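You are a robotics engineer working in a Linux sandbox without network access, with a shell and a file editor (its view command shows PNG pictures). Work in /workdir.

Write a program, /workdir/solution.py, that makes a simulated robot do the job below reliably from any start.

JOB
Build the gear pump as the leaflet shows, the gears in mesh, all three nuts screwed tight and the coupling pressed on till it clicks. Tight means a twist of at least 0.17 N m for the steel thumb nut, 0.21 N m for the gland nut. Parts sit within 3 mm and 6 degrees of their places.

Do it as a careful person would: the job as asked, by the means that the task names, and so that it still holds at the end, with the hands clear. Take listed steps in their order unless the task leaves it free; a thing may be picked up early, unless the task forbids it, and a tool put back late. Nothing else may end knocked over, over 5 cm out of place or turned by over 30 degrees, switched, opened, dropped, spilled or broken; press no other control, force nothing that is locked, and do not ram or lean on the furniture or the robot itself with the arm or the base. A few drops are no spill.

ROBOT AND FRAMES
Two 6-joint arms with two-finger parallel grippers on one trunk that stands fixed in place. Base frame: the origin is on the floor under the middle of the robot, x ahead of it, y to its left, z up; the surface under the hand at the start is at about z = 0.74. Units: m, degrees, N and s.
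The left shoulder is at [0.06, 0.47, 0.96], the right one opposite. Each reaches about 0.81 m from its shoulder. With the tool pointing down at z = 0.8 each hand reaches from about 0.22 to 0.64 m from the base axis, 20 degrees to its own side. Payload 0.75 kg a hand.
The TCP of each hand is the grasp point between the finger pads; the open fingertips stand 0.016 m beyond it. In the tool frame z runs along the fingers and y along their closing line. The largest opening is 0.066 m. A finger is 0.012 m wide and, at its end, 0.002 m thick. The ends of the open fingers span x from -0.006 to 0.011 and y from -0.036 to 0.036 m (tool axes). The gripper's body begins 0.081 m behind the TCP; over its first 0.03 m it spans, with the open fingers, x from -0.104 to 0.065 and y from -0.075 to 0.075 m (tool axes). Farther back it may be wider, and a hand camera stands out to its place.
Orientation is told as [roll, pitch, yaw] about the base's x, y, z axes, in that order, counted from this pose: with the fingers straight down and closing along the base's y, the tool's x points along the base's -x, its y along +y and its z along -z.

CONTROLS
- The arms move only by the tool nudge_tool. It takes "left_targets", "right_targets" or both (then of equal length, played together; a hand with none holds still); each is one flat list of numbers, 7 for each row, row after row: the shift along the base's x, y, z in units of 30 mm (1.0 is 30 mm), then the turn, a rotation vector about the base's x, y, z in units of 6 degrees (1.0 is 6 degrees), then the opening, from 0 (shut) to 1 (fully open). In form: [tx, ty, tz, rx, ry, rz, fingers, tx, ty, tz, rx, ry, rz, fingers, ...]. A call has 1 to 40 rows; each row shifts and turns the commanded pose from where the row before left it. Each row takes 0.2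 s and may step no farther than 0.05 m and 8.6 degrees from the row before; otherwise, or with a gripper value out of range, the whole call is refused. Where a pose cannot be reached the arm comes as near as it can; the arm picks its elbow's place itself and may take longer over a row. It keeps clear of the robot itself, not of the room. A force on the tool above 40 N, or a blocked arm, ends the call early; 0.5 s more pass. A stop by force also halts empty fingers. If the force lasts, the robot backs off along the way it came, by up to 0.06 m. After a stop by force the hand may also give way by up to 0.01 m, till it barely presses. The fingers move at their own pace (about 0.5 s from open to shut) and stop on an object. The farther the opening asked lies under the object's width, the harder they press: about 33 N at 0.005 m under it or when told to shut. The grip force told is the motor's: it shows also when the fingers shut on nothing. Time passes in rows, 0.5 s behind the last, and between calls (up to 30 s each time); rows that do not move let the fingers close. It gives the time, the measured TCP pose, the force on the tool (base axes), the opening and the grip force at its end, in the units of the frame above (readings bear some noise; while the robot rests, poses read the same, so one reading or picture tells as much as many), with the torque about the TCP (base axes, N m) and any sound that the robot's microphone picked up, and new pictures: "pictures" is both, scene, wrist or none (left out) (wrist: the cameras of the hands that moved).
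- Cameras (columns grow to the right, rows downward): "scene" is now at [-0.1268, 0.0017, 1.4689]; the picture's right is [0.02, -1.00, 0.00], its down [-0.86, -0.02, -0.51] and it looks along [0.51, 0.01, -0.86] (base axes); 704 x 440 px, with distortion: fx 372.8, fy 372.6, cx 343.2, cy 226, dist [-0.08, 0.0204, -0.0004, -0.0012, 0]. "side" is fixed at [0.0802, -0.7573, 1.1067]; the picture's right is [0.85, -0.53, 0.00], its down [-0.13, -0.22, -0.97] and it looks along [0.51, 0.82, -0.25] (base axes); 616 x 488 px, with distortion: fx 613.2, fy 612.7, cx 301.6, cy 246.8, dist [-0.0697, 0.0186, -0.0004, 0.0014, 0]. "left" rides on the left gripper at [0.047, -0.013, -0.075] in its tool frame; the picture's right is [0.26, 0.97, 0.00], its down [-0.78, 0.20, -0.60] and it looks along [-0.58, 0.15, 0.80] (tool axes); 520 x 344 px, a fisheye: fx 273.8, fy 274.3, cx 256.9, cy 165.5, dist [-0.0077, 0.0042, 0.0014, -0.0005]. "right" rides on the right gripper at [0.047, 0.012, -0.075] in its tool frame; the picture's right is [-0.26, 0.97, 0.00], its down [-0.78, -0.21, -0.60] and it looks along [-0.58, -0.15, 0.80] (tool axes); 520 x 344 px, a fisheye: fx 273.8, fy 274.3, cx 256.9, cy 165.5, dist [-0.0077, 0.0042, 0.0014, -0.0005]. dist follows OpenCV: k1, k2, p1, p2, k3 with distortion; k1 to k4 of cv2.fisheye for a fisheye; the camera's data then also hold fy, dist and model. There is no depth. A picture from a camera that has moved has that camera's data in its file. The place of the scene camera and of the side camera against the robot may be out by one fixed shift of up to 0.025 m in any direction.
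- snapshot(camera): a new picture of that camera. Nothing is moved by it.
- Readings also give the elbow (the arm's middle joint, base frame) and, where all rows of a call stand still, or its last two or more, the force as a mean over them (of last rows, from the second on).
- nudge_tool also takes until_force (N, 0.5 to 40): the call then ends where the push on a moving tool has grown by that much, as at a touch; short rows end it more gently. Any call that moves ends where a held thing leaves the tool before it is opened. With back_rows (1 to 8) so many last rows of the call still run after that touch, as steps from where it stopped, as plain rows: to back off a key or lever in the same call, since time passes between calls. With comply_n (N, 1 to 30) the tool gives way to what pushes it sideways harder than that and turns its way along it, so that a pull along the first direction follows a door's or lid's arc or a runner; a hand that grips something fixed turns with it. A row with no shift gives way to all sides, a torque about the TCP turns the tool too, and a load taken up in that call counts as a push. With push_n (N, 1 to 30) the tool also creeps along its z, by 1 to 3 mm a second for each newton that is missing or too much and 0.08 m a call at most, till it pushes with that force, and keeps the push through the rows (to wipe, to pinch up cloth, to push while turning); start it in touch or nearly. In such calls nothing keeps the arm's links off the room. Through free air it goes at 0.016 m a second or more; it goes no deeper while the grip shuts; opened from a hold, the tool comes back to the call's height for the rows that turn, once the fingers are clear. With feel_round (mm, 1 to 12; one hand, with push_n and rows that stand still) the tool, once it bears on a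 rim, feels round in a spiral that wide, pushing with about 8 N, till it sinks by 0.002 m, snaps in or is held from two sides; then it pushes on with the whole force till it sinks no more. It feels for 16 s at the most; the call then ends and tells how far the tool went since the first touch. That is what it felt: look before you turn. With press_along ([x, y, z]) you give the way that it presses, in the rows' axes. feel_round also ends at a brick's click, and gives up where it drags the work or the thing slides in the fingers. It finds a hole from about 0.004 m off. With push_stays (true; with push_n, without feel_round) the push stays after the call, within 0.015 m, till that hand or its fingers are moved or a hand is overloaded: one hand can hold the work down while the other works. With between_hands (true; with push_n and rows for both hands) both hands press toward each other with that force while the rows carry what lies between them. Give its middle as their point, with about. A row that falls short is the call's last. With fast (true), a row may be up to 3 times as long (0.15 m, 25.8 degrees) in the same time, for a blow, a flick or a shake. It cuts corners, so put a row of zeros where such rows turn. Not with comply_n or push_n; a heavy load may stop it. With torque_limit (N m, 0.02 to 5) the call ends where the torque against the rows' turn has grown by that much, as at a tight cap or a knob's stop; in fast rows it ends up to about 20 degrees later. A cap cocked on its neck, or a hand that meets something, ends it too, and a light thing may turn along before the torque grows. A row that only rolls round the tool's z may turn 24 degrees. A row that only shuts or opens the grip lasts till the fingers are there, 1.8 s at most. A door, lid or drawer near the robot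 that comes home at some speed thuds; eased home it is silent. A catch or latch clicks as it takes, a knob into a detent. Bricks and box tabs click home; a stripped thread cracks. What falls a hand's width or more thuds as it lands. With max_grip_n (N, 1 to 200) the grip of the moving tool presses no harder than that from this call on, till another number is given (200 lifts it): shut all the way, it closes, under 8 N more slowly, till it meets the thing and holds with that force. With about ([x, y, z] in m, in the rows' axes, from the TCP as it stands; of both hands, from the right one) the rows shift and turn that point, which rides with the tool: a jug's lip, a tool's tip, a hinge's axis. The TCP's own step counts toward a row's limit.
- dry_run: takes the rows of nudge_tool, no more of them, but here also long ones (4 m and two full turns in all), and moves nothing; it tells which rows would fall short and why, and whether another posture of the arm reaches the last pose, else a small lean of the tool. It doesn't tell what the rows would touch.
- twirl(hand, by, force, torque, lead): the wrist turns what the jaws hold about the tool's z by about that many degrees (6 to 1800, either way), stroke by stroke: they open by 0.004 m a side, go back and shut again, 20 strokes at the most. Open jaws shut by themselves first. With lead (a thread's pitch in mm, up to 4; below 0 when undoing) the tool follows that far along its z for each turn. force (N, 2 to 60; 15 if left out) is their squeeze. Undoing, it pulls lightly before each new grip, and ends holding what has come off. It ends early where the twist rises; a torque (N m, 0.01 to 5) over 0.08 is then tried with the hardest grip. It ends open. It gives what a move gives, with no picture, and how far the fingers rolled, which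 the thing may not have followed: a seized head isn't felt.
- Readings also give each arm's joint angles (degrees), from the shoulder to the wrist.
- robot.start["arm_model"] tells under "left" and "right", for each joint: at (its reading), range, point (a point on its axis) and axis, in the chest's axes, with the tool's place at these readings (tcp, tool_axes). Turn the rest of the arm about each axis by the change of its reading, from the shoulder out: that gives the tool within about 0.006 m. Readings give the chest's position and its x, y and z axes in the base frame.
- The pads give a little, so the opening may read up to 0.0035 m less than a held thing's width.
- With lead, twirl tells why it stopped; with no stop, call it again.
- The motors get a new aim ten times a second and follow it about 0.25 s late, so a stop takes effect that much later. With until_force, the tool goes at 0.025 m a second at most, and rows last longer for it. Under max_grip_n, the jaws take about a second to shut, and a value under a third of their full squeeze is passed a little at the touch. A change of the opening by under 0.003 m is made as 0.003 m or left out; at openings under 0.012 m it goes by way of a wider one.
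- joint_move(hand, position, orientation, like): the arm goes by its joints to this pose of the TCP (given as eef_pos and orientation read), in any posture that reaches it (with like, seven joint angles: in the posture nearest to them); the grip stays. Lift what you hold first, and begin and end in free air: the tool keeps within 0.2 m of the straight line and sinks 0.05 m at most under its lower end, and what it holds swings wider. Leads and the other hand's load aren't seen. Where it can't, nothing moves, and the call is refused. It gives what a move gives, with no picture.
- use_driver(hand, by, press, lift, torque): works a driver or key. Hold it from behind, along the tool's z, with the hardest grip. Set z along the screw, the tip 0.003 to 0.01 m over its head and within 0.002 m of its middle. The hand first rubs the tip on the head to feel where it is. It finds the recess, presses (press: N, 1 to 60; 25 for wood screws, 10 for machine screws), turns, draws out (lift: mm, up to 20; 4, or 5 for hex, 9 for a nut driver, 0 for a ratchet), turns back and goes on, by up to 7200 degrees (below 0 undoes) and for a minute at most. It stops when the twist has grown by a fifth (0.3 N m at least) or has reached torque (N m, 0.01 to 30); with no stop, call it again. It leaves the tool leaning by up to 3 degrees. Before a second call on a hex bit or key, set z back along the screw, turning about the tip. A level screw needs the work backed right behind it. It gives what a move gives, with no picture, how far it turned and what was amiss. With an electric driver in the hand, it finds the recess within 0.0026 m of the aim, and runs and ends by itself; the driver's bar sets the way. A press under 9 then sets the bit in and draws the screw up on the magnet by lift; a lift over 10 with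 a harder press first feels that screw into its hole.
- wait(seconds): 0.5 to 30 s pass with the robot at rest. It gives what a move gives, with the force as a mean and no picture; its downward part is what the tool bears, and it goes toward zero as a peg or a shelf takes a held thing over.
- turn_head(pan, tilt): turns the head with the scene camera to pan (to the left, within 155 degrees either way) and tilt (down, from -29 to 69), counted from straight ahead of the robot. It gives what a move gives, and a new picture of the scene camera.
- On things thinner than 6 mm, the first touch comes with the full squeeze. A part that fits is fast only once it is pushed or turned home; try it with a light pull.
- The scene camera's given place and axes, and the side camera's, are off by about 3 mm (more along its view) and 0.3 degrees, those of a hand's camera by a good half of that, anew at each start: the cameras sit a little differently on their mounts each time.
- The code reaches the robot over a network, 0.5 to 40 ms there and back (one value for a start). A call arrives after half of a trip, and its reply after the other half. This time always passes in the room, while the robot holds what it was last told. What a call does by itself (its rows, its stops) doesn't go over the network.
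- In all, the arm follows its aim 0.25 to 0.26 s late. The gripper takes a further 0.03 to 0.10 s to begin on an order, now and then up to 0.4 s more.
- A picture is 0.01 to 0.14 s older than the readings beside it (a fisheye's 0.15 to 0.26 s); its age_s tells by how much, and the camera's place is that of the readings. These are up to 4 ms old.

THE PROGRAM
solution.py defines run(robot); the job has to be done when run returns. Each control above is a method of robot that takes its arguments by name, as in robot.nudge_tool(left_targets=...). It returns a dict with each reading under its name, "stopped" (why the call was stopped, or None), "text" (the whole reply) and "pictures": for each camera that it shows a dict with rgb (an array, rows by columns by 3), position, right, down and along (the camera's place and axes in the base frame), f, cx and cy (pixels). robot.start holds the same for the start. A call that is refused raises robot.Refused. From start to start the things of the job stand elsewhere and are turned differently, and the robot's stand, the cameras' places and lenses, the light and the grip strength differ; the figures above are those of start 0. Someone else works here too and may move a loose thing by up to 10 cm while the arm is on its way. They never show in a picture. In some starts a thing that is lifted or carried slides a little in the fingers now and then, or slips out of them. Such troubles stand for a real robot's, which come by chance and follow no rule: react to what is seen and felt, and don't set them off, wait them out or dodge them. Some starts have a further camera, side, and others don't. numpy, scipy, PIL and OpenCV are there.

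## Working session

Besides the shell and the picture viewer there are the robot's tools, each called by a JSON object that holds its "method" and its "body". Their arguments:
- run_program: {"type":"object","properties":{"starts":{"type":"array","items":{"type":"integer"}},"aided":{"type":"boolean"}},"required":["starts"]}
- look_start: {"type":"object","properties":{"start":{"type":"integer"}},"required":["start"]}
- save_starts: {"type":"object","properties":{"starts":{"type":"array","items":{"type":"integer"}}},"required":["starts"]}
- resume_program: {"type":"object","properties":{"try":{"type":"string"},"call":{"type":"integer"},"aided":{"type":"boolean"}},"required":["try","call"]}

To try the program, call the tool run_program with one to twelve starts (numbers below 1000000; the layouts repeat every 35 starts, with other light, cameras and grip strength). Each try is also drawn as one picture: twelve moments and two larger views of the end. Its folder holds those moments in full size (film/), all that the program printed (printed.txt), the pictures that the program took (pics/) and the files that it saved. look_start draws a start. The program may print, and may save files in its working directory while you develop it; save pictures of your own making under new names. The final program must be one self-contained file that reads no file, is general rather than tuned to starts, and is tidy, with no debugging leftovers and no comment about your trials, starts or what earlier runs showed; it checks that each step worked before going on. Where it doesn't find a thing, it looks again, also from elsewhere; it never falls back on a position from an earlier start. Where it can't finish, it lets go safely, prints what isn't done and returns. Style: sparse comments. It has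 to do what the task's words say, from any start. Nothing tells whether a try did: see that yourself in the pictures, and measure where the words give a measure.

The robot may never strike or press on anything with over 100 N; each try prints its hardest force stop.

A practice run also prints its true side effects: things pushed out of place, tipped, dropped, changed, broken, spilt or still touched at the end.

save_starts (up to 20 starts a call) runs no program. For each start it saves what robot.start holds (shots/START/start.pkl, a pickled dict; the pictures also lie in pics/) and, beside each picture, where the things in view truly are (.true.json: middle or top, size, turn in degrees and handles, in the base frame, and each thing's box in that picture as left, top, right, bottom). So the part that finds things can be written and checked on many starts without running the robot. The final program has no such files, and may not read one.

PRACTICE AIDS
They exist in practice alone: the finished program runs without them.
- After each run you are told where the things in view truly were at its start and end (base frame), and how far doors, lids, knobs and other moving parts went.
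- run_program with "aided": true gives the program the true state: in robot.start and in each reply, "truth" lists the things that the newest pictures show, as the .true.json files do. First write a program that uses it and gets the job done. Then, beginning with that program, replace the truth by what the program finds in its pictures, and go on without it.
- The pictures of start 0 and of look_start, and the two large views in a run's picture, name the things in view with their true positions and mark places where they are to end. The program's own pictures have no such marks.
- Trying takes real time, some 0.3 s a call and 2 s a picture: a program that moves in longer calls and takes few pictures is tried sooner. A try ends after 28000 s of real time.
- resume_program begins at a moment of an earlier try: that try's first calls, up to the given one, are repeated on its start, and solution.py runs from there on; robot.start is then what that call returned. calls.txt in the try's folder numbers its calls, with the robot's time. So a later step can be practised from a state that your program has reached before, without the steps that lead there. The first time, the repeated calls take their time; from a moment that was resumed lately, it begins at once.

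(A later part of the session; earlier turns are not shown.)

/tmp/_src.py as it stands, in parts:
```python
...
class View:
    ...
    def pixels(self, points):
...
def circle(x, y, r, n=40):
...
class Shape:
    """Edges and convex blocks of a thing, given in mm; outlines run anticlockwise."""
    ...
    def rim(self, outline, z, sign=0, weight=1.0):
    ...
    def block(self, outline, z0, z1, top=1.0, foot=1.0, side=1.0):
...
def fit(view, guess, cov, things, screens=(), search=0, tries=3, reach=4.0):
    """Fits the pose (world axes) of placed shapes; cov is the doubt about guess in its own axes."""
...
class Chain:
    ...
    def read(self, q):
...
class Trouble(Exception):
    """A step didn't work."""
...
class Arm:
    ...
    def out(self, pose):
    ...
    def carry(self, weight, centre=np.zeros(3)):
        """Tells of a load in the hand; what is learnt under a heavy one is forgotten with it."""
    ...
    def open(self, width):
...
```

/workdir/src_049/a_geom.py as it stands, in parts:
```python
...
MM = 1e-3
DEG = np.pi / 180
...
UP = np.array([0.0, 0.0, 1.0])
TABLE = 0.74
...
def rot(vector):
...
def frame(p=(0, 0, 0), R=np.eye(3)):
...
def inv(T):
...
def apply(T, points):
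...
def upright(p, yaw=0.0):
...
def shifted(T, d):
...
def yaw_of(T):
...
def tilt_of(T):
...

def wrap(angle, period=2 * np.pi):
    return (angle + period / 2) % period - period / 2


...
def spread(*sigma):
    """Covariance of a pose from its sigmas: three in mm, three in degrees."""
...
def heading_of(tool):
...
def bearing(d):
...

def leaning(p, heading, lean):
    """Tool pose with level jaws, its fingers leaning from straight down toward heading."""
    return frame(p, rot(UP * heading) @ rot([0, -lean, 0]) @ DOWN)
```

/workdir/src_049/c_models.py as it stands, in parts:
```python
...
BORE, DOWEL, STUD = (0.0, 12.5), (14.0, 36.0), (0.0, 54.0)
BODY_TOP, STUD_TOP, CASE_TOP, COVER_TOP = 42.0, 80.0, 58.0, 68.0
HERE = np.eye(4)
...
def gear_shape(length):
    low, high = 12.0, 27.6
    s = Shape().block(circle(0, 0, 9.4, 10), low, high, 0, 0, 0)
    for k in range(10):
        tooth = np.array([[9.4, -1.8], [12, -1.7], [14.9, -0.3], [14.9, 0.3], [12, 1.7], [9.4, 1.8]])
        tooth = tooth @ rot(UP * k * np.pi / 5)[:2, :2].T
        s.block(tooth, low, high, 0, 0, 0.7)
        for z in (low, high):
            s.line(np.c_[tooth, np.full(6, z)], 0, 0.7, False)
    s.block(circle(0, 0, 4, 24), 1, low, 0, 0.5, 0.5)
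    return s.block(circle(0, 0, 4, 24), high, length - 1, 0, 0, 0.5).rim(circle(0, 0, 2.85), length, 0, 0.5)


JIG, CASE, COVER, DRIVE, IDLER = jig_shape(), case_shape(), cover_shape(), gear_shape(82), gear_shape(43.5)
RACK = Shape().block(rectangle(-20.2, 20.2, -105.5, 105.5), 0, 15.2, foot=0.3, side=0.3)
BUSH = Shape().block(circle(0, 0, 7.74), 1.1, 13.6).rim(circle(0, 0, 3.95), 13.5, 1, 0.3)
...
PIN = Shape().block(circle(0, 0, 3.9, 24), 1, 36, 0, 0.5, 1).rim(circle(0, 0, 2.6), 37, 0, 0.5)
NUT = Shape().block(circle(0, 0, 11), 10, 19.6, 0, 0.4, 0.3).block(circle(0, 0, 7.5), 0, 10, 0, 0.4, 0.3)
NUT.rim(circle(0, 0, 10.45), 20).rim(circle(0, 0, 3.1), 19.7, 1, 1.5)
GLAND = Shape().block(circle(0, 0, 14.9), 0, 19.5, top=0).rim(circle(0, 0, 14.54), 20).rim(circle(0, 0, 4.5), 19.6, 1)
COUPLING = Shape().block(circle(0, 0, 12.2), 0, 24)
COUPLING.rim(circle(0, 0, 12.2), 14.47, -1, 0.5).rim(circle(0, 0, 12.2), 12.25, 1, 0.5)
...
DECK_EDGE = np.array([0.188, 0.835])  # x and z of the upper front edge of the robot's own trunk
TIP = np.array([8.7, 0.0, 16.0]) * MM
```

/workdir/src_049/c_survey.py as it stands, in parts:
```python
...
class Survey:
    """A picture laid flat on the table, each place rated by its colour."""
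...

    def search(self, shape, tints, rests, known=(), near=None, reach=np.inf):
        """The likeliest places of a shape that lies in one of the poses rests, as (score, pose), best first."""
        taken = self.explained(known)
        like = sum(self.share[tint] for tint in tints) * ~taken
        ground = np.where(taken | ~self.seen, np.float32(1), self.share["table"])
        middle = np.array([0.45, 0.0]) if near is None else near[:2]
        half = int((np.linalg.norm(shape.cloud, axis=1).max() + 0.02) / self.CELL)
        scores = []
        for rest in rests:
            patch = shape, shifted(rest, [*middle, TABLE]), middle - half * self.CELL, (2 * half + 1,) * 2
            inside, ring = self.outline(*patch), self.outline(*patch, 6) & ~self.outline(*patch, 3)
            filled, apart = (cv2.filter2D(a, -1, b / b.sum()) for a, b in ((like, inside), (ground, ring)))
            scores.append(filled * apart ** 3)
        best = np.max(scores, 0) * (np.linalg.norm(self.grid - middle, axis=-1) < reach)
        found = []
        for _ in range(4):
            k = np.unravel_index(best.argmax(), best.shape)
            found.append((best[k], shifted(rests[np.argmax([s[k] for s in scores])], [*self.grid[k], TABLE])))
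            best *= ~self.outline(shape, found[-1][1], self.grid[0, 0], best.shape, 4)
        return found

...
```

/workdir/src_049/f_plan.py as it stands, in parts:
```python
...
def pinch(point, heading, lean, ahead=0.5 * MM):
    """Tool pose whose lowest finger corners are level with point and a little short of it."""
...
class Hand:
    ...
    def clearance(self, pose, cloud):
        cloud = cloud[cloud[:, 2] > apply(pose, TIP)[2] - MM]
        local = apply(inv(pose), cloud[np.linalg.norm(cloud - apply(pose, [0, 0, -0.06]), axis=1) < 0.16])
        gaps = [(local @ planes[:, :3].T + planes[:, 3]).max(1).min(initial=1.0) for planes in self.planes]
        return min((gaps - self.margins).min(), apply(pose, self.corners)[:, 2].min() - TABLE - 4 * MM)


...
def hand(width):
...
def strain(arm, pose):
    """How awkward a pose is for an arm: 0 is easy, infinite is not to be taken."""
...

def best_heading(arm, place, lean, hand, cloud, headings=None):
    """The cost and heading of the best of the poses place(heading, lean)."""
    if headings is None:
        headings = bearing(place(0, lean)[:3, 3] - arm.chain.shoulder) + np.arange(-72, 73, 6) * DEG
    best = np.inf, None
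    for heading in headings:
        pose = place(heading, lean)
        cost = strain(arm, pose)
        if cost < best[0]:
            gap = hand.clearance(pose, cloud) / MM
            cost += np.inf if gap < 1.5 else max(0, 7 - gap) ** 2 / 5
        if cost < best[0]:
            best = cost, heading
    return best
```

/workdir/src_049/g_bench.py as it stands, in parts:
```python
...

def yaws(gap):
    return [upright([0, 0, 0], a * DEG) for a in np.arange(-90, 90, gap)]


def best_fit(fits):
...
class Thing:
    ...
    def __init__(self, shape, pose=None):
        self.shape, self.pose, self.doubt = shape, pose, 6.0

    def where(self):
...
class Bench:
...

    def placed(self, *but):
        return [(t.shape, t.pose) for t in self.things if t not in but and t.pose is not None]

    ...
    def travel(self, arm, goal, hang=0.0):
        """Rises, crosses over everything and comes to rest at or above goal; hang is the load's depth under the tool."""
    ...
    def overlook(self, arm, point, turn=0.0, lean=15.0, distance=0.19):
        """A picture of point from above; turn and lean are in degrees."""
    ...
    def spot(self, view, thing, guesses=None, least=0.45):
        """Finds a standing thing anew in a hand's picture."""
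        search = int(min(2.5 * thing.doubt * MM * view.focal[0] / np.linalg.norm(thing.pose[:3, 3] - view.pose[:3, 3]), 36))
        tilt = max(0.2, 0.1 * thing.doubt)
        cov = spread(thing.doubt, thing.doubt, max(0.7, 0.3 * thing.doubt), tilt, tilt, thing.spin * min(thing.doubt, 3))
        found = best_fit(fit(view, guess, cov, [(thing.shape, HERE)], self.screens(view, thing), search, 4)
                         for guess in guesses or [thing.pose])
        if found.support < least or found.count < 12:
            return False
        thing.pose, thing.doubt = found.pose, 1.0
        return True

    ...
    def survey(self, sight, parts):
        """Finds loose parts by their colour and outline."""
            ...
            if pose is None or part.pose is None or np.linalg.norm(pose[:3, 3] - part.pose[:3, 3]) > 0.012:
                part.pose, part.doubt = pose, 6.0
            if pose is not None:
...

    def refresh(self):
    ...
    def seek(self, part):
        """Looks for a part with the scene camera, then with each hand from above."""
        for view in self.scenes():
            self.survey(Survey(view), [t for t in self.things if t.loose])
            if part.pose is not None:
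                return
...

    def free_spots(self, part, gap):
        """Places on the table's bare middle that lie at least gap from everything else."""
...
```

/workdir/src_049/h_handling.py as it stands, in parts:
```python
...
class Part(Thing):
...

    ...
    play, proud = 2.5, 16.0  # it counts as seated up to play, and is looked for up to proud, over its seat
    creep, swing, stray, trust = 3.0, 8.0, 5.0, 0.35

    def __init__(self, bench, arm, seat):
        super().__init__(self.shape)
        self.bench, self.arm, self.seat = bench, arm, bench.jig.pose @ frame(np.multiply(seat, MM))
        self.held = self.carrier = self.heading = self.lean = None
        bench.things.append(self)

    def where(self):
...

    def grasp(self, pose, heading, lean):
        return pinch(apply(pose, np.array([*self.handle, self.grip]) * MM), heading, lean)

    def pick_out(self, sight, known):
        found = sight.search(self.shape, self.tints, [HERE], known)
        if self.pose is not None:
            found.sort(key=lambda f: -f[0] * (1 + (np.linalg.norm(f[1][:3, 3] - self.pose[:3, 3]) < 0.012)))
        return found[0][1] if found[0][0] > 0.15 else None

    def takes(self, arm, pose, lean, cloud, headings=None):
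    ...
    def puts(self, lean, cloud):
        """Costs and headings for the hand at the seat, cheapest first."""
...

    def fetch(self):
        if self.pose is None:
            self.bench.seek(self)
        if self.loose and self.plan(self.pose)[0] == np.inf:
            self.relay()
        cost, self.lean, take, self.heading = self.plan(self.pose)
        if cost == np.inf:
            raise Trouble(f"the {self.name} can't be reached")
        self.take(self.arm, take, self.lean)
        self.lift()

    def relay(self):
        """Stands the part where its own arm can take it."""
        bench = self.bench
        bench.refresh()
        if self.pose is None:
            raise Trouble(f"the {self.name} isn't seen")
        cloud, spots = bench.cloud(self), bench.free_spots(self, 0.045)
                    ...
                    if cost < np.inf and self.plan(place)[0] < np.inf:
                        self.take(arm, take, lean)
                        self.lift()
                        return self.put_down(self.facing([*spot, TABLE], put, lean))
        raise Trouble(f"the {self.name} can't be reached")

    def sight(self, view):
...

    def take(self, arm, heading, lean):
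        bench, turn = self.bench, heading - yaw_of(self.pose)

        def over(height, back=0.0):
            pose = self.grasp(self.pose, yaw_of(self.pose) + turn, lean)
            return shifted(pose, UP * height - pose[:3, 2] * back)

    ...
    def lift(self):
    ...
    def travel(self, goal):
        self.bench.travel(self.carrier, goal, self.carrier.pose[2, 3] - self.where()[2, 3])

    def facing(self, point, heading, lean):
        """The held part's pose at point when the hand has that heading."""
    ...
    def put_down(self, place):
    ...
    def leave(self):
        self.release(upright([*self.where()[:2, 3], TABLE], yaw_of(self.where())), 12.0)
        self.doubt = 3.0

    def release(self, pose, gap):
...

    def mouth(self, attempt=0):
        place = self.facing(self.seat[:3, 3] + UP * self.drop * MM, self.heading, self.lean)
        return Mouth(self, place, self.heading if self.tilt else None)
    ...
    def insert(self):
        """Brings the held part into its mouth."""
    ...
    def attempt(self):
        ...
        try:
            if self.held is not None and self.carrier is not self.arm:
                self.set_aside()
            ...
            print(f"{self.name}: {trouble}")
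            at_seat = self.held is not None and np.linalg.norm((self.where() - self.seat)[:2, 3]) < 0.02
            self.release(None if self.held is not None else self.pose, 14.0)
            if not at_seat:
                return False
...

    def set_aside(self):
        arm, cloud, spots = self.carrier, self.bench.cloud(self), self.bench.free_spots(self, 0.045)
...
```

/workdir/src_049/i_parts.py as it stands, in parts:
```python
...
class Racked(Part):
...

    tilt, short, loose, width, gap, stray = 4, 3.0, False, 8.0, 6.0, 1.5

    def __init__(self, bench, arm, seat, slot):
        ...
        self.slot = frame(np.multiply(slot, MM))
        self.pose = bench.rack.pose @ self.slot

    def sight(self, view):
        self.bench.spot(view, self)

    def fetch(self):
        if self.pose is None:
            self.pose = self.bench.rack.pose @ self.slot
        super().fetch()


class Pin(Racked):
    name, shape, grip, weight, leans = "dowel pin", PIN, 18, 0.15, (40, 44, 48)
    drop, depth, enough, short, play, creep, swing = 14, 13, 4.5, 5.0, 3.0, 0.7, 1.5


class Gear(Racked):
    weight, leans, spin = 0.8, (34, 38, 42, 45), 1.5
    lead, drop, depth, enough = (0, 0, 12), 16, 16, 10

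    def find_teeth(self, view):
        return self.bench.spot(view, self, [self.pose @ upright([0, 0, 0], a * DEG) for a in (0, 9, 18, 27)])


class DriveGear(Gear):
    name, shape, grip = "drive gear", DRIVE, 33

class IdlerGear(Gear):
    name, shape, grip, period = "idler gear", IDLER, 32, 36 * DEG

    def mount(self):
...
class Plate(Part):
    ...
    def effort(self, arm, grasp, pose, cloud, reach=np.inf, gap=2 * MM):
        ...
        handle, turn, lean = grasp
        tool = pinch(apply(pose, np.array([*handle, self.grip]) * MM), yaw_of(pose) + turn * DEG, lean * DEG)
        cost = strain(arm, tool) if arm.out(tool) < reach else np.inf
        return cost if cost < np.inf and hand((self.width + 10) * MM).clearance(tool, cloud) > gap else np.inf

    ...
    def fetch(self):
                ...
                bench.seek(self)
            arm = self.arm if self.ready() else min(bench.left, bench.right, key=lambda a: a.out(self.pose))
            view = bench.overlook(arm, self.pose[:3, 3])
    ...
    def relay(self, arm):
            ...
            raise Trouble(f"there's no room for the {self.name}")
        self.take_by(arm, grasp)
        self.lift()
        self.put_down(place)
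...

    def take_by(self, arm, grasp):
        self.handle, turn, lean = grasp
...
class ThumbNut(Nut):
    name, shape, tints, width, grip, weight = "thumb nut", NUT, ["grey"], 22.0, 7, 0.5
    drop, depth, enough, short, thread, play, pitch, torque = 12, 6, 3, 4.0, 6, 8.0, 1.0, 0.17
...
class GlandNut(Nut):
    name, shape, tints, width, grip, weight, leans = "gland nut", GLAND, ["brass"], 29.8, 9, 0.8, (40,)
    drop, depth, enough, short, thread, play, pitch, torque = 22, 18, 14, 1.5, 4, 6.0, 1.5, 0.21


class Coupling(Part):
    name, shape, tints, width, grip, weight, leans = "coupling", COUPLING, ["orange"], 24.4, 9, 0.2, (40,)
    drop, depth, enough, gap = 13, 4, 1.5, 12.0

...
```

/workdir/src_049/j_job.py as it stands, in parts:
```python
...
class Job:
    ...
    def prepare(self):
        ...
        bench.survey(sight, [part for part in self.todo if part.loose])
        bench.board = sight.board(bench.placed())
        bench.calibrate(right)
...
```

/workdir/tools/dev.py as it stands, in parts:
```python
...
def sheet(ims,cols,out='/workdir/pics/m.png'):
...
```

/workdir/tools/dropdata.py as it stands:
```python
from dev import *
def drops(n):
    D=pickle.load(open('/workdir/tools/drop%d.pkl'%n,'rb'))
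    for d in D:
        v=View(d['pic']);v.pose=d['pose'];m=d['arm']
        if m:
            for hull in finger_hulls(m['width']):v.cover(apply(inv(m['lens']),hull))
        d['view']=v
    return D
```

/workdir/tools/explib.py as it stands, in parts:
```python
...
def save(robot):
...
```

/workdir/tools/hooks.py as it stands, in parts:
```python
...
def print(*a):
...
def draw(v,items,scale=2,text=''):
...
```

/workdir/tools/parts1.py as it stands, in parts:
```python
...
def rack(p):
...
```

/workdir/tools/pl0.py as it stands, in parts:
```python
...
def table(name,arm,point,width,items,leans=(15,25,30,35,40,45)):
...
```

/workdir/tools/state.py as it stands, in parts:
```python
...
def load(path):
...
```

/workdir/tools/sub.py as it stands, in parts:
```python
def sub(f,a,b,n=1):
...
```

```bash
cd /workdir && python3 - <<'E'
import sys,re
sys.path.insert(0,'tools')
from sub import sub
# geometry
sub('src/a_geom.py','''def wrap(angle''','''def fallen(T):
    return tilt_of(T) > 45 * DEG


def wrap(angle''')
sub('src/a_geom.py','''def leaning(p, heading, lean):''','''def azimuth_of(T):
    """Where a lying part's axis points; for any other, its turn about the upright."""
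    return bearing(T[:3, 2]) if abs(T[2, 2]) < 0.7 else heading_of(T)


def leaning(p, heading, lean):''')
# models
sub('src/c_models.py','rot(UP * k * np.pi / 5)','rot(UP * (k + 0.5) * np.pi / 5)')
sub('src/c_models.py','''NUT.rim(circle(0, 0, 10.45), 20).rim(circle(0, 0, 3.1), 19.7, 1, 1.5)
GLAND = Shape().block(circle(0, 0, 14.9), 0, 19.5, top=0).rim(circle(0, 0, 14.54), 20).rim(circle(0, 0, 4.5), 19.6, 1)
''','''NUT.rim(circle(0, 0, 10.45), 20).rim(circle(0, 0, 3.1), 19.7, 1, 1.5).rim(circle(0, 0, 3.1)[::-1], 0, 1, 1.5)
GLAND = Shape().block(circle(0, 0, 14.9), 0, 19.5, top=0).rim(circle(0, 0, 14.54), 20).rim(circle(0, 0, 4.5), 19.6, 1)
GLAND.rim(circle(0, 0, 11.2), 0)
''')
sub('src/c_models.py','''TIP = np.array([8.7, 0.0, 16.0]) * MM''','''TIP, HEEL, PAD = np.array([[8.7, 0, 16], [-0.9, 0, 16], [3.9, 0, 10.5]]) * MM  # a finger end's corners and its middle''')
# survey
sub('src/c_survey.py','known=(), near=None, reach=np.inf):','known=(), near=None, reach=np.inf, on=("table",)):')
sub('src/c_survey.py','np.float32(1), self.share["table"])','np.float32(1), sum(self.share[tint] for tint in on))')
# plan
sub('src/f_plan.py','cloud[:, 2] > apply(pose, TIP)[2] - MM]','cloud[:, 2] > apply(pose, [TIP, HEEL])[:, 2].min() - MM]')
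# bench
sub('src/g_bench.py','''def yaws(gap):''','''ROUGH, UNSURE = 6.0, 8.0  # doubts of a thing found from afar, and of one that may also have fallen over


def yaws(gap):''')
sub('src/g_bench.py','= shape, pose, 6.0','= shape, pose, ROUGH')
sub('src/g_bench.py','''    def placed(self, *but):''','''    def nearest(self, pose):
        return min(self.left, self.right, key=lambda arm: arm.out(pose))

    def placed(self, *but):''')
sub('src/i_parts.py','min(bench.left, bench.right, key=lambda a: a.out(self.pose))','bench.nearest(self.pose)')
sub('src/g_bench.py','''        """Finds a standing thing anew in a hand's picture."""''','''        """Finds a thing anew in a hand's picture."""''')
sub('src/g_bench.py','''        found = best_fit(fit(view, guess, cov, [(thing.shape, HERE)]''','''        if fallen(thing.pose):
            cov, least = spread(*[max(2, 0.6 * thing.doubt)] * 3, 3, 3, thing.spin), 0.75 * least
        found = best_fit(fit(view, guess, cov, [(thing.shape, HERE)]''')
sub('src/g_bench.py','part.pose, part.doubt = pose, 6.0','part.pose, part.doubt = pose, UNSURE')
sub('src/g_bench.py','''            self.survey(Survey(view), [t for t in self.things if t.loose])
            if part.pose''','''            self.survey(Survey(view), [t for t in self.things if t.loose or t is part])
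            if part.pose''')
sub('src/j_job.py','''        bench.board = sight''','''        for part in self.todo:
            part.doubt = ROUGH
        bench.board = sight''')
# handling
H='src/h_handling.py'
sub(H,'''    creep, swing, stray, trust = 3.0, 8.0, 5.0, 0.35
''','''    creep, swing, stray, trust = 3.0, 8.0, 5.0, 0.35
    rests, levels, askew = (90,), (0,), 1.0  # the tilts it may lie at, the heights it may lie on, how loosely
''')
sub(H,'''        self.held = self.carrier = self.heading = self.lean = None
''','''        self.held = self.carrier = self.heading = self.lean = None
        self.errand = False
''')
sub(H,'''        return pinch(apply(pose, np.array([*self.handle, self.grip]) * MM), heading, lean)

''','''        if not fallen(pose):
            return pinch(apply(pose, np.array([*self.handle, self.grip]) * MM), heading, lean)
        tool, cloud = leaning([0, 0, 0], heading, lean), self.shape.cloud
        tool = shifted(tool, apply(pose, UP * min((self.grip + 7) * MM, cloud[:, 2].max() - 4 * MM)) - apply(tool, PAD))
        return shifted(tool, UP * max(0, apply(pose, cloud)[:, 2].min() + 1.2 * MM - apply(tool, [TIP, HEEL])[:, 2].min()))

    def resting(self, point, turn, level=0.0):
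        """The pose in which the part, turned so, rests level mm over the table with its middle at point."""
        cloud = self.shape.cloud @ turn.T
        return frame([*(point[:2] - cloud.mean(0)[:2]), TABLE + level * MM - cloud[:, 2].min(initial=0)], turn)

''')
sub(H,'''    def fetch(self):
        if self.pose is None:
            self.bench.seek(self)
        if self.loose and self.plan''','''    def fetch(self):
        for _ in range(6):
            if self.pose is None or self.doubt == UNSURE:
                self.examine()
            if not fallen(self.pose):
                return self.fetch_standing()
            self.turn_over()
            if self.held is not None:
                return
        raise Trouble(f"the {self.name} can't be stood up")

    def fetch_standing(self):
        if self.loose and self.plan''')
sub(H,'''        bench.refresh()
        if self.pose is None:
            raise Trouble(f"the {self.name} isn't seen")''','''        bench.refresh()
        if self.doubt == UNSURE:
            raise Trouble(f"the {self.name} isn't where it was")''')
sub(H,'''                        self.take(arm, take, lean)
                        self.lift()
                        return self.put_down(self.facing([*spot, TABLE], put, lean))
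        raise Trouble(f"the {self.name} can't be reached")
''','''                        self.take(arm, take, lean, errand=True)
                        self.lift()
                        return self.put_down(self.facing([*spot, TABLE], put, lean))
        raise Trouble(f"the {self.name} can't be reached")

    def examine(self):
        """Finds a strayed part, and whether it stands or how it lies."""
        bench = self.bench
        if self.pose is None:
            bench.seek(self)
        point, self.pose, fits = apply(self.pose, self.shape.cloud.mean(0)), None, []
        for turn in (0, 40, -40):
            with contextlib.suppress(Trouble):
                fits += self.guesses(bench.overlook(bench.nearest(frame(point)), point, turn, 20, 0.15), point)
            if fits and best_fit(fits).support > 0.5:
                break
        if not fits or best_fit(fits).support < 0.35:
            raise Trouble(f"the {self.name} isn't made out")
        self.pose, self.doubt = best_fit(fits).pose, 3.0

    def guesses(self, view, point):
        screens = self.bench.screens(view, self)
        for level, tilt, azimuth in itertools.product(self.levels, (0, *self.rests), np.arange(0, 360, 30) * DEG):
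            rest = self.resting(point, rot(UP * azimuth) @ rot([0, tilt * DEG, 0]), level)
            pivot, loose = upright(apply(rest, self.shape.cloud.mean(0)), azimuth), self.askew if tilt else 0.5
            found = fit(view, pivot, spread(6, 6, 1.5 * loose, loose, 2.5 * loose, 12), [(self.shape, inv(pivot) @ rest)],
                        screens, 20, 2)
            found.pose = found.pose @ inv(pivot) @ rest
            yield found

    def may_end(self, arm, lean, tilt):
        return -43 * DEG < lean < 53 * DEG

    def way_to(self, tilt, pose, cloud):
        """How best to tip the part from a fallen pose to a tilt: cost, arm, heading, lean before and after."""
        ways = [(np.inf, None, None, None, None)]
        for arm, side, lean in itertools.product((self.bench.left, self.bench.right), (1, -1), np.arange(-42, 53, 4) * DEG):
            after = lean + side * (tilt_of(pose) - tilt)
            if self.may_end(arm, after, tilt):
                headings = np.arange(0, 360, 15) * DEG if tilt_of(pose) > 135 * DEG else [bearing(side * pose[:3, 2])]
                cost, heading = self.takes(arm, pose, lean, cloud, headings)
                ways.append((cost + lean ** 2 + after ** 2, arm, heading, lean, after))
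        return min(ways, key=price)

    def turn_over(self):
        """Stands a fallen part up, or else lays it so that this can be done next."""
        for tilt in (0, self.rests[0] * DEG):
            cost, arm, heading, lean, after = self.way_to(tilt, self.pose, self.bench.cloud())
            if cost < np.inf:
                self.take(arm, heading, lean, errand=True)
                self.lift()
                return self.lay(after) if tilt else self.stand(after)
        raise Trouble(f"the fallen {self.name} can't be reached")

    def stand(self, lean):
        self.set_aside(lean)

    def lay(self, lean):
        cloud = self.bench.cloud(self)
        self.set_aside(lean, lambda place: self.way_to(0, place, cloud)[0])
''')
sub(H,'''    def take(self, arm, heading, lean):
        bench, turn = self.bench, heading - yaw_of(self.pose)
''','''    def take(self, arm, heading, lean, errand=False):
        """Shuts the hand on the part; on an errand it isn't taken to its seat."""
        bench, turn, self.errand = self.bench, heading - azimuth_of(self.pose), errand
''')
sub(H,'self.grasp(self.pose, yaw_of(self.pose) + turn, lean)','self.grasp(self.pose, azimuth_of(self.pose) + turn, lean)')
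sub(H,'''self.bench.travel(self.carrier, goal, self.carrier.pose[2, 3] - self.where()[2, 3])''','''self.bench.travel(self.carrier, goal, max((tool - tool @ self.held)[2, 3] for tool in (self.carrier.pose, goal)))''')
sub(H,'''        self.release(upright([*self.where()[:2, 3], TABLE], yaw_of(self.where())), 12.0)
''','''        pose = self.where()
        self.release(pose if fallen(pose) else upright([*pose[:2, 3], TABLE], yaw_of(pose)), 12.0)
''')
sub(H,'if self.held is not None and self.carrier is not self.arm:','if self.held is not None and self.errand:')
sub(H,'''            at_seat = self.held is not None and np.linalg.norm((self.where() - self.seat)[:2, 3]) < 0.02
            self.release(None if self.held is not None else self.pose, 14.0)
''','''            at_seat = np.linalg.norm((self.where() - self.seat)[:2, 3]) < 0.02
            self.release(None, 14.0)
''')
s=open(H).read();a=s.index('    def set_aside(self):')
s=s[:a]+'''    def set_aside(self, lean=None, sequel=lambda place: 0):
        """Puts the held part on a free spot nearby, by default as upright as may be; sequel is the cost of what follows."""
        arm, cloud, spots = self.carrier, self.bench.cloud(self), self.bench.free_spots(self, 0.045)
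        lean = np.clip(np.arccos(-self.held[2, 2]), 25 * DEG, 50 * DEG) if lean is None else lean
        for spot in spots[np.argsort(np.linalg.norm(spots - self.where()[:2, 3], axis=1))[::5]]:
            options = []
            for heading in np.arange(0, 360, 15) * DEG:
                place = self.resting(spot, (leaning([0, 0, 0], heading, lean) @ self.held)[:3, :3])
                cost = awkwardness(arm, place @ inv(self.held), hand((self.width + 12) * MM), cloud)
                options.append((cost + sequel(place) if cost < np.inf else cost, place))
            cost, place = min(options, key=price)
            if cost < np.inf:
                self.put_down(place)
                self.doubt = UNSURE
                return
        raise Trouble(f"there's no room for the {self.name}")
'''
open(H,'w').write(s)
sub('src/f_plan.py','''def best_heading(''','''def awkwardness(arm, pose, hand, cloud, bound=np.inf):
    """The strain, and below bound also the cost of coming near to things."""
    cost = strain(arm, pose)
    if cost >= bound:
        return np.inf
    gap = hand.clearance(pose, cloud) / MM
    return cost + (np.inf if gap < 1.5 else max(0, 7 - gap) ** 2 / 5)


def best_heading(''')
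sub('src/f_plan.py','''        pose = place(heading, lean)
        cost = strain(arm, pose)
        if cost < best[0]:
            gap = hand.clearance(pose, cloud) / MM
            cost += np.inf if gap < 1.5 else max(0, 7 - gap) ** 2 / 5
        if cost < best[0]:
            best = cost, heading
''','''        best = min(best, (awkwardness(arm, place(heading, lean), hand, cloud, best[0]), heading), key=price)
''')
P='src/i_parts.py'
sub(P,'''        self.pose = bench.rack.pose @ self.slot

    def sight(self, view):
        self.bench.spot(view, self)

    def fetch(self):
        if self.pose is None:
            self.pose = self.bench.rack.pose @ self.slot
        super().fetch()
''','''        self.pose, self.levels = bench.rack.pose @ self.slot, (slot[2], RACK_TOP)

    def sight(self, view):
        self.bench.spot(view, self)

    def may_end(self, arm, lean, tilt):
        return super().may_end(arm, lean, tilt) if tilt else arm is self.arm and 46 * DEG < lean < 65 * DEG

    def stand(self, lean):
        """It wouldn't stand on the table, so it goes on to its seat."""
        cost, heading = min(((cost + self.misfit(heading, lean) / DEG, heading)
                             for cost, heading in self.puts(lean, self.bench.cloud(self))), default=(np.inf, None))
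        if cost == np.inf:
            raise Trouble(f"the {self.name} is held badly")
        self.lean, self.heading, self.errand = lean, heading, False

    def misfit(self, heading, lean):
        return 0.0
''')
sub(P,'''    tilt, short, loose, width, gap, stray = 4, 3.0, False, 8.0, 6.0, 1.5''','''    tilt, short, loose, width, gap, stray, askew = 4, 3.0, False, 8.0, 6.0, 1.5, 3.0''')
sub(P,'''0.7, 1.5

''','''0.7, 1.5

    def pick_out(self, sight, known):
        """Against the rack it doesn't show from afar, so its slot is the place to look if it isn't on the table."""
        slot = self.bench.rack.pose @ self.slot
        rests = [self.resting(np.zeros(2), T[:3, :3] @ rot([0, np.pi / 2, 0]), -TABLE / MM) for T in yaws(15)]
        score, pose = sight.search(PIN, ["grey"], rests, self.bench.placed(self), slot[:3, 3], 0.16)[0]
        return pose if score > 0.25 else slot

''')
sub(P,'''    def find_teeth(self, view):''','''    def pick_out(self, sight, known):
        known, slot = self.bench.placed(self, self.bench.rack), self.bench.rack.pose @ self.slot
        score, pose = sight.search(GLAND, ["brass"], [upright(UP * 0.008)], known, slot[:3, 3], 0.2, ("table", "grey"))[0]
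        return shifted(pose, UP * -0.012) if score > 0.1 else None

    def find_teeth(self, view):''')
sub(P,'''    name, shape, grip = "drive gear", DRIVE, 33''','''    name, shape, grip, rests = "drive gear", DRIVE, 33, (102,)''')
sub(P,'''    name, shape, grip, period = "idler gear", IDLER, 32, 36 * DEG
''','''    name, shape, grip, period, rests = "idler gear", IDLER, 32, 36 * DEG, (90, 72)
''')
sub(P,'''    def mouth(self, attempt=0):
        """Turns a tooth''','''    def misfit(self, heading, lean):
        return abs(wrap(yaw_of(self.seat) - yaw_of(self.facing([0, 0, 0], heading, lean)), self.period))

    def mouth(self, attempt=0):
        """Turns a tooth''')
sub(P,'''        self.take_by(arm, grasp)
        self.lift()''','''        self.take_by(arm, grasp, errand=True)
        self.lift()''')
sub(P,'''        self.take_by(arm, grasp)
        arm.carry(0.6''','''        self.take_by(arm, grasp, errand=True)
        arm.carry(0.6''')
sub(P,'''    def take_by(self, arm, grasp):''','''    def take_by(self, arm, grasp, errand=False):''')
sub(P,'turn * DEG, lean * DEG)\n\n    def lift','turn * DEG, lean * DEG, errand)\n\n    def lift')
sub(P,'''name, shape, tints, width, grip, weight = "thumb nut", NUT, ["grey"], 22.0, 7, 0.5''','''name, shape, tints, width, grip, weight, rests = "thumb nut", NUT, ["grey"], 22.0, 7, 0.5, (90, 71, 180)''')
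sub(P,'''= 22, 18, 14, 1.5, 4, 6.0, 1.5, 0.21
''','''= 22, 18, 14, 1.5, 4, 6.0, 1.5, 0.21
    rests = (90, 180)
''')
sub(P,'''    drop, depth, enough, gap = 13, 4, 1.5, 12.0''','''    drop, depth, enough, gap, rests = 13, 4, 1.5, 12.0, (90, 180)''')
sub('src/c_models.py','BODY_TOP, STUD_TOP, CASE_TOP, COVER_TOP = 42.0, 80.0, 58.0, 68.0','BODY_TOP, STUD_TOP, CASE_TOP, COVER_TOP, RACK_TOP = 42.0, 80.0, 58.0, 68.0, 15.2')
sub('src/c_models.py','105.5, 105.5), 0, 15.2,','105.5, 105.5), 0, RACK_TOP,')
E
cat > tools/exam.py <<'E'
"""examine/pick_out on the drop data"""
import sys;sys.path.insert(0,'/workdir/tools')
from dropdata import *
from state import load
import time
TRUE={'bush':'carbon bush','cover':'pump cover','thumb nut':'steel thumb nut','seal':'shaft seal','coupling':'shaft coupling'}
kinds=sys.argv[1].split(',');ims=[]
for n in map(int,sys.argv[2:] or(0,3,7,12,21,30)):
    g,job=load('/workdir/runs/050_start%d/states/*dropped*'%n);b=job.bench;off=b.jig.pose[:3,3]-[.575,.03,.74]
    for p in job.todo:
        if isinstance(p,g['Racked']):p.levels=(p.slot[2,3]/MM,15.2)
    rng=np.random.default_rng(n)
    for d in drops(n):
        t=d['t']
        if not t or not any(k in t['name'] for k in kinds):continue
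        p=next(p for p in job.todo if TRUE.get(p.name,p.name)==t['name']);c=np.array(t['centre'])+off
        if t['name']=='drive gear':
            v=drops(n)[0]['view'];idl=next(q for q in job.todo if q.name=='idler gear');c=None
            ti=next(x for x in d['truth'] if x['name']=='idler gear') if any(x['name']=='idler gear' for x in d['truth']) else None
            c=np.array(t['centre'])+off
            if t['tilt']>45:
                a=np.radians(t['yaw']);c=np.array({0:[.581,.406,0],12:[.581,.336,0]}[n])+off
        t0=time.time();F=list(p.guesses(d['view'],c+np.r_[rng.normal(0,.003,2),0]));F.sort(key=lambda f:-f.merit);f=F[0]
        ax=lambda f:f.pose[:3,2]
        alt=next((x for x in F if ax(x)@ax(f)<.8),f)
        mid=apply(f.pose,[0,0,p.shape.cloud[:,2].max()/2])
        print(n,t['name'][-9:],'true tilt',t['tilt'],'| tilt %.0f az %.0f sup %.2f merit %.0f'%(tilt_of(f.pose)/DEG,bearing(ax(f))/DEG,f.support,f.merit),((mid-t['centre']-off)/MM).round(1),'| alt tilt %.0f az %.0f sup %.2f merit %.0f'%(tilt_of(alt.pose)/DEG,bearing(ax(alt))/DEG,alt.support,alt.merit),'%.0fs'%(time.time()-t0),flush=True)
        v=d['view'];u=v.pixels(mid[None])[0].astype(int);w=80 if 'gear' in t['name'] or 'pin' in t['name'] else 40
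        x0,y0=np.clip(u[0]-w,0,520-2*w),np.clip(u[1]-w,0,344-2*w)
        ims.append(draw(v,[(f.pose,[(p.shape,HERE)],b.screens(v,p))],80/w*1.25,(x0,y0,x0+2*w,y0+2*w),text='%d %s %s'%(n,t['name'][-8:],t['tilt'])))
sheet(ims,8,'/workdir/pics/%s.png'%kinds[0])
E
python3 tools/exam.py thumb,gland > /tmp/a.txt & python3 tools/exam.py bush,seal,coupling > /tmp/b.txt; wait; cat /tmp/a.txt /tmp/b.txt
```

```text
0 thumb nut true tilt 73 | tilt 92 az -132 sup 0.54 merit 14 [7.  2.6 1.1] | alt tilt 90 az 54 sup 0.51 merit 10 1s
0 thumb nut true tilt 0 | tilt 0 az 38 sup 0.75 merit 32 [-1.5 -1.3 -0.3] | alt tilt 71 az -128 sup 0.38 merit 8 1s
0 gland nut true tilt 90 | tilt 88 az -27 sup 0.69 merit 43 [-2.1 -0.8  0.6] | alt tilt 93 az 152 sup 0.60 merit 27 1s
3 thumb nut true tilt 71 | tilt 93 az -152 sup 0.58 merit 16 [6.4 5.7 1.2] | alt tilt 0 az 40 sup 0.42 merit 10 1s
3 thumb nut true tilt 180 | tilt 180 az -16 sup 0.86 merit 27 [-0.9  1.2 -0.1] | alt tilt 0 az 53 sup 0.66 merit 25 1s
3 gland nut true tilt 90 | tilt 90 az -51 sup 0.96 merit 80 [-1.   1.9 -0.4] | alt tilt 90 az 128 sup 0.91 merit 60 1s
7 thumb nut true tilt 71 | tilt 73 az -21 sup 0.59 merit 15 [ 0.3  3.2 -0.2] | alt tilt 71 az -86 sup 0.52 merit 13 2s
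7 thumb nut true tilt 180 | tilt 0 az 136 sup 0.75 merit 31 [-2.4 -1.4 -0.3] | alt tilt 180 az 46 sup 0.82 merit 25 2s
7 gland nut true tilt 90 | tilt 92 az -67 sup 0.98 merit 74 [-0.3  0.1 -0.2] | alt tilt 88 az 113 sup 0.86 merit 56 1s
12 thumb nut true tilt 71 | tilt 91 az -118 sup 0.53 merit 13 [5.3 6.2 1.2] | alt tilt 70 az 63 sup 0.57 merit 10 2s
12 thumb nut true tilt 180 | tilt 180 az 142 sup 0.79 merit 23 [ 0.   0.2 -0.2] | alt tilt 89 az -123 sup 0.51 merit 12 2s
12 gland nut true tilt 0 | tilt 0 az -178 sup 0.88 merit 69 [ 1.3  1.4 -0.2] | alt tilt 178 az -114 sup 0.62 merit 37 1s
21 thumb nut true tilt 180 | tilt 180 az 99 sup 0.71 merit 19 [-0.8 -1.6 -0.3] | alt tilt 0 az 19 sup 0.52 merit 16 2s
21 thumb nut true tilt 71 | tilt 72 az -138 sup 0.59 merit 19 [ 0.3 -1.  -0.3] | alt tilt 0 az -69 sup 0.39 merit 9 2s
21 gland nut true tilt 90 | tilt 88 az -47 sup 0.85 merit 65 [ 0.6 -0.3 -0.1] | alt tilt 92 az 133 sup 0.73 merit 40 1s
30 thumb nut true tilt 180 | tilt 179 az -167 sup 0.86 merit 28 [-0.1 -0.3 -0.2] | alt tilt 0 az -14 sup 0.55 merit 18 1s
30 thumb nut true tilt 90 | tilt 89 az -124 sup 0.58 merit 16 [6.7 3.8 0.2] | alt tilt 90 az 122 sup 0.55 merit 13 1s
30 gland nut true tilt 0 | tilt 1 az 151 sup 0.91 merit 74 [ 0.4  0.9 -0.2] | alt tilt 179 az -98 sup 0.60 merit 34 1s
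0 rbon bush true tilt 90 | tilt 89 az 64 sup 0.69 merit 17 [ 0.  -0.3 -0.2] | alt tilt 91 az -117 sup 0.71 merit 17 1s
0 rbon bush true tilt 90 | tilt 89 az 67 sup 0.72 merit 19 [ 0.1 -0.8 -0.3] | alt tilt 91 az -114 sup 0.71 merit 17 1s
0 haft seal true tilt 90 | tilt 90 az 73 sup 0.81 merit 26 [-0.3 -0.2  0.5] | alt tilt 90 az -106 sup 0.85 merit 25 1s
0  coupling true tilt 90 | tilt 91 az -100 sup 0.87 merit 56 [ 0.4 -0.8 -0.6] | alt tilt 89 az 80 sup 0.75 merit 35 1s
3 rbon bush true tilt 0 | tilt 0 az -157 sup 0.96 merit 39 [ 0.7  1.3 -0.3] | alt tilt 90 az 151 sup 0.61 merit 15 1s
3 rbon bush true tilt 90 | tilt 88 az -60 sup 0.88 merit 29 [ 1.4  1.6 -0.6] | alt tilt 92 az 121 sup 0.83 merit 27 1s
3 haft seal true tilt 90 | tilt 91 az -128 sup 0.84 merit 28 [1.4 0.8 0.5] | alt tilt 89 az 52 sup 0.85 merit 26 1s
3  coupling true tilt 90 | tilt 90 az -109 sup 0.93 merit 64 [ 1.4  1.3 -0.1] | alt tilt 91 az 71 sup 0.76 merit 43 1s
7 rbon bush true tilt 90 | tilt 92 az -109 sup 0.80 merit 23 [1.3 0.2 0.1] | alt tilt 91 az 66 sup 0.81 merit 19 1s
7 rbon bush true tilt 90 | tilt 92 az -91 sup 0.80 merit 22 [1. 1. 0.] | alt tilt 88 az 89 sup 0.75 merit 21 1s
7 haft seal true tilt 90 | tilt 90 az -114 sup 0.95 merit 32 [ 1.1 -0.5  0.3] | alt tilt 91 az 69 sup 0.87 merit 31 1s
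7  coupling true tilt 90 | tilt 89 az -89 sup 0.90 merit 62 [ 1.6 -1.   0.6] | alt tilt 92 az 90 sup 0.78 merit 45 1s
12 rbon bush true tilt 90 | tilt 88 az -52 sup 0.82 merit 25 [-0.4  0.1 -0.5] | alt tilt 92 az 35 sup 0.83 merit 25 1s
12 rbon bush true tilt 90 | tilt 89 az -140 sup 0.84 merit 27 [-0.7  0.1  0. ] | alt tilt 91 az 40 sup 0.87 merit 26 1s
12 haft seal true tilt 90 | tilt 89 az -140 sup 0.81 merit 27 [ 0.  -0.4  0.3] | alt tilt 90 az 42 sup 0.85 merit 25 1s
12  coupling true tilt 90 | tilt 90 az 47 sup 0.83 merit 53 [-0.8  0.2 -0.5] | alt tilt 91 az -132 sup 0.69 merit 37 1s
21 rbon bush true tilt 0 | tilt 0 az -167 sup 0.89 merit 35 [-0.4 -0.9 -0.2] | alt tilt 90 az 0 sup 0.71 merit 14 1s
21 rbon bush true tilt 90 | tilt 89 az -45 sup 0.78 merit 23 [-0.3  0.8 -0.2] | alt tilt 89 az -138 sup 0.75 merit 22 1s
21 haft seal true tilt 90 | tilt 90 az -143 sup 0.86 merit 30 [-0.7 -0.3  0.6] | alt tilt 89 az 35 sup 0.85 merit 26 1s
21  coupling true tilt 90 | tilt 90 az 41 sup 0.75 merit 44 [ 0.6 -0.2 -0.6] | alt tilt 92 az -138 sup 0.66 merit 34 1s
30 rbon bush true tilt 90 | tilt 90 az 74 sup 0.81 merit 24 [ 0.3 -1.1 -0.4] | alt tilt 90 az -106 sup 0.84 merit 24 1s
30 rbon bush true tilt 90 | tilt 92 az 71 sup 0.78 merit 21 [-0.6 -0.7 -0.2] | alt tilt 91 az -103 sup 0.75 merit 19 1s
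30 haft seal true tilt 0 | tilt 0 az -176 sup 0.94 merit 41 [-0.4  1.  -0.1] | alt tilt 90 az 74 sup 0.69 merit 16 1s
30  coupling true tilt 90 | tilt 89 az -106 sup 0.92 merit 61 [ 0.2 -0.1 -0.4] | alt tilt 92 az 74 sup 0.78 merit 45 1s
```

```bash
cd /workdir && python3 -c "
from PIL import Image
a,b=Image.open('pics/thumb.png'),Image.open('pics/bush.png');m=Image.new('RGB',(1600,a.height+b.height));m.paste(a,(0,0));m.paste(b,(0,a.height));m.save('pics/m.png')"
```

```text
(no output)
```

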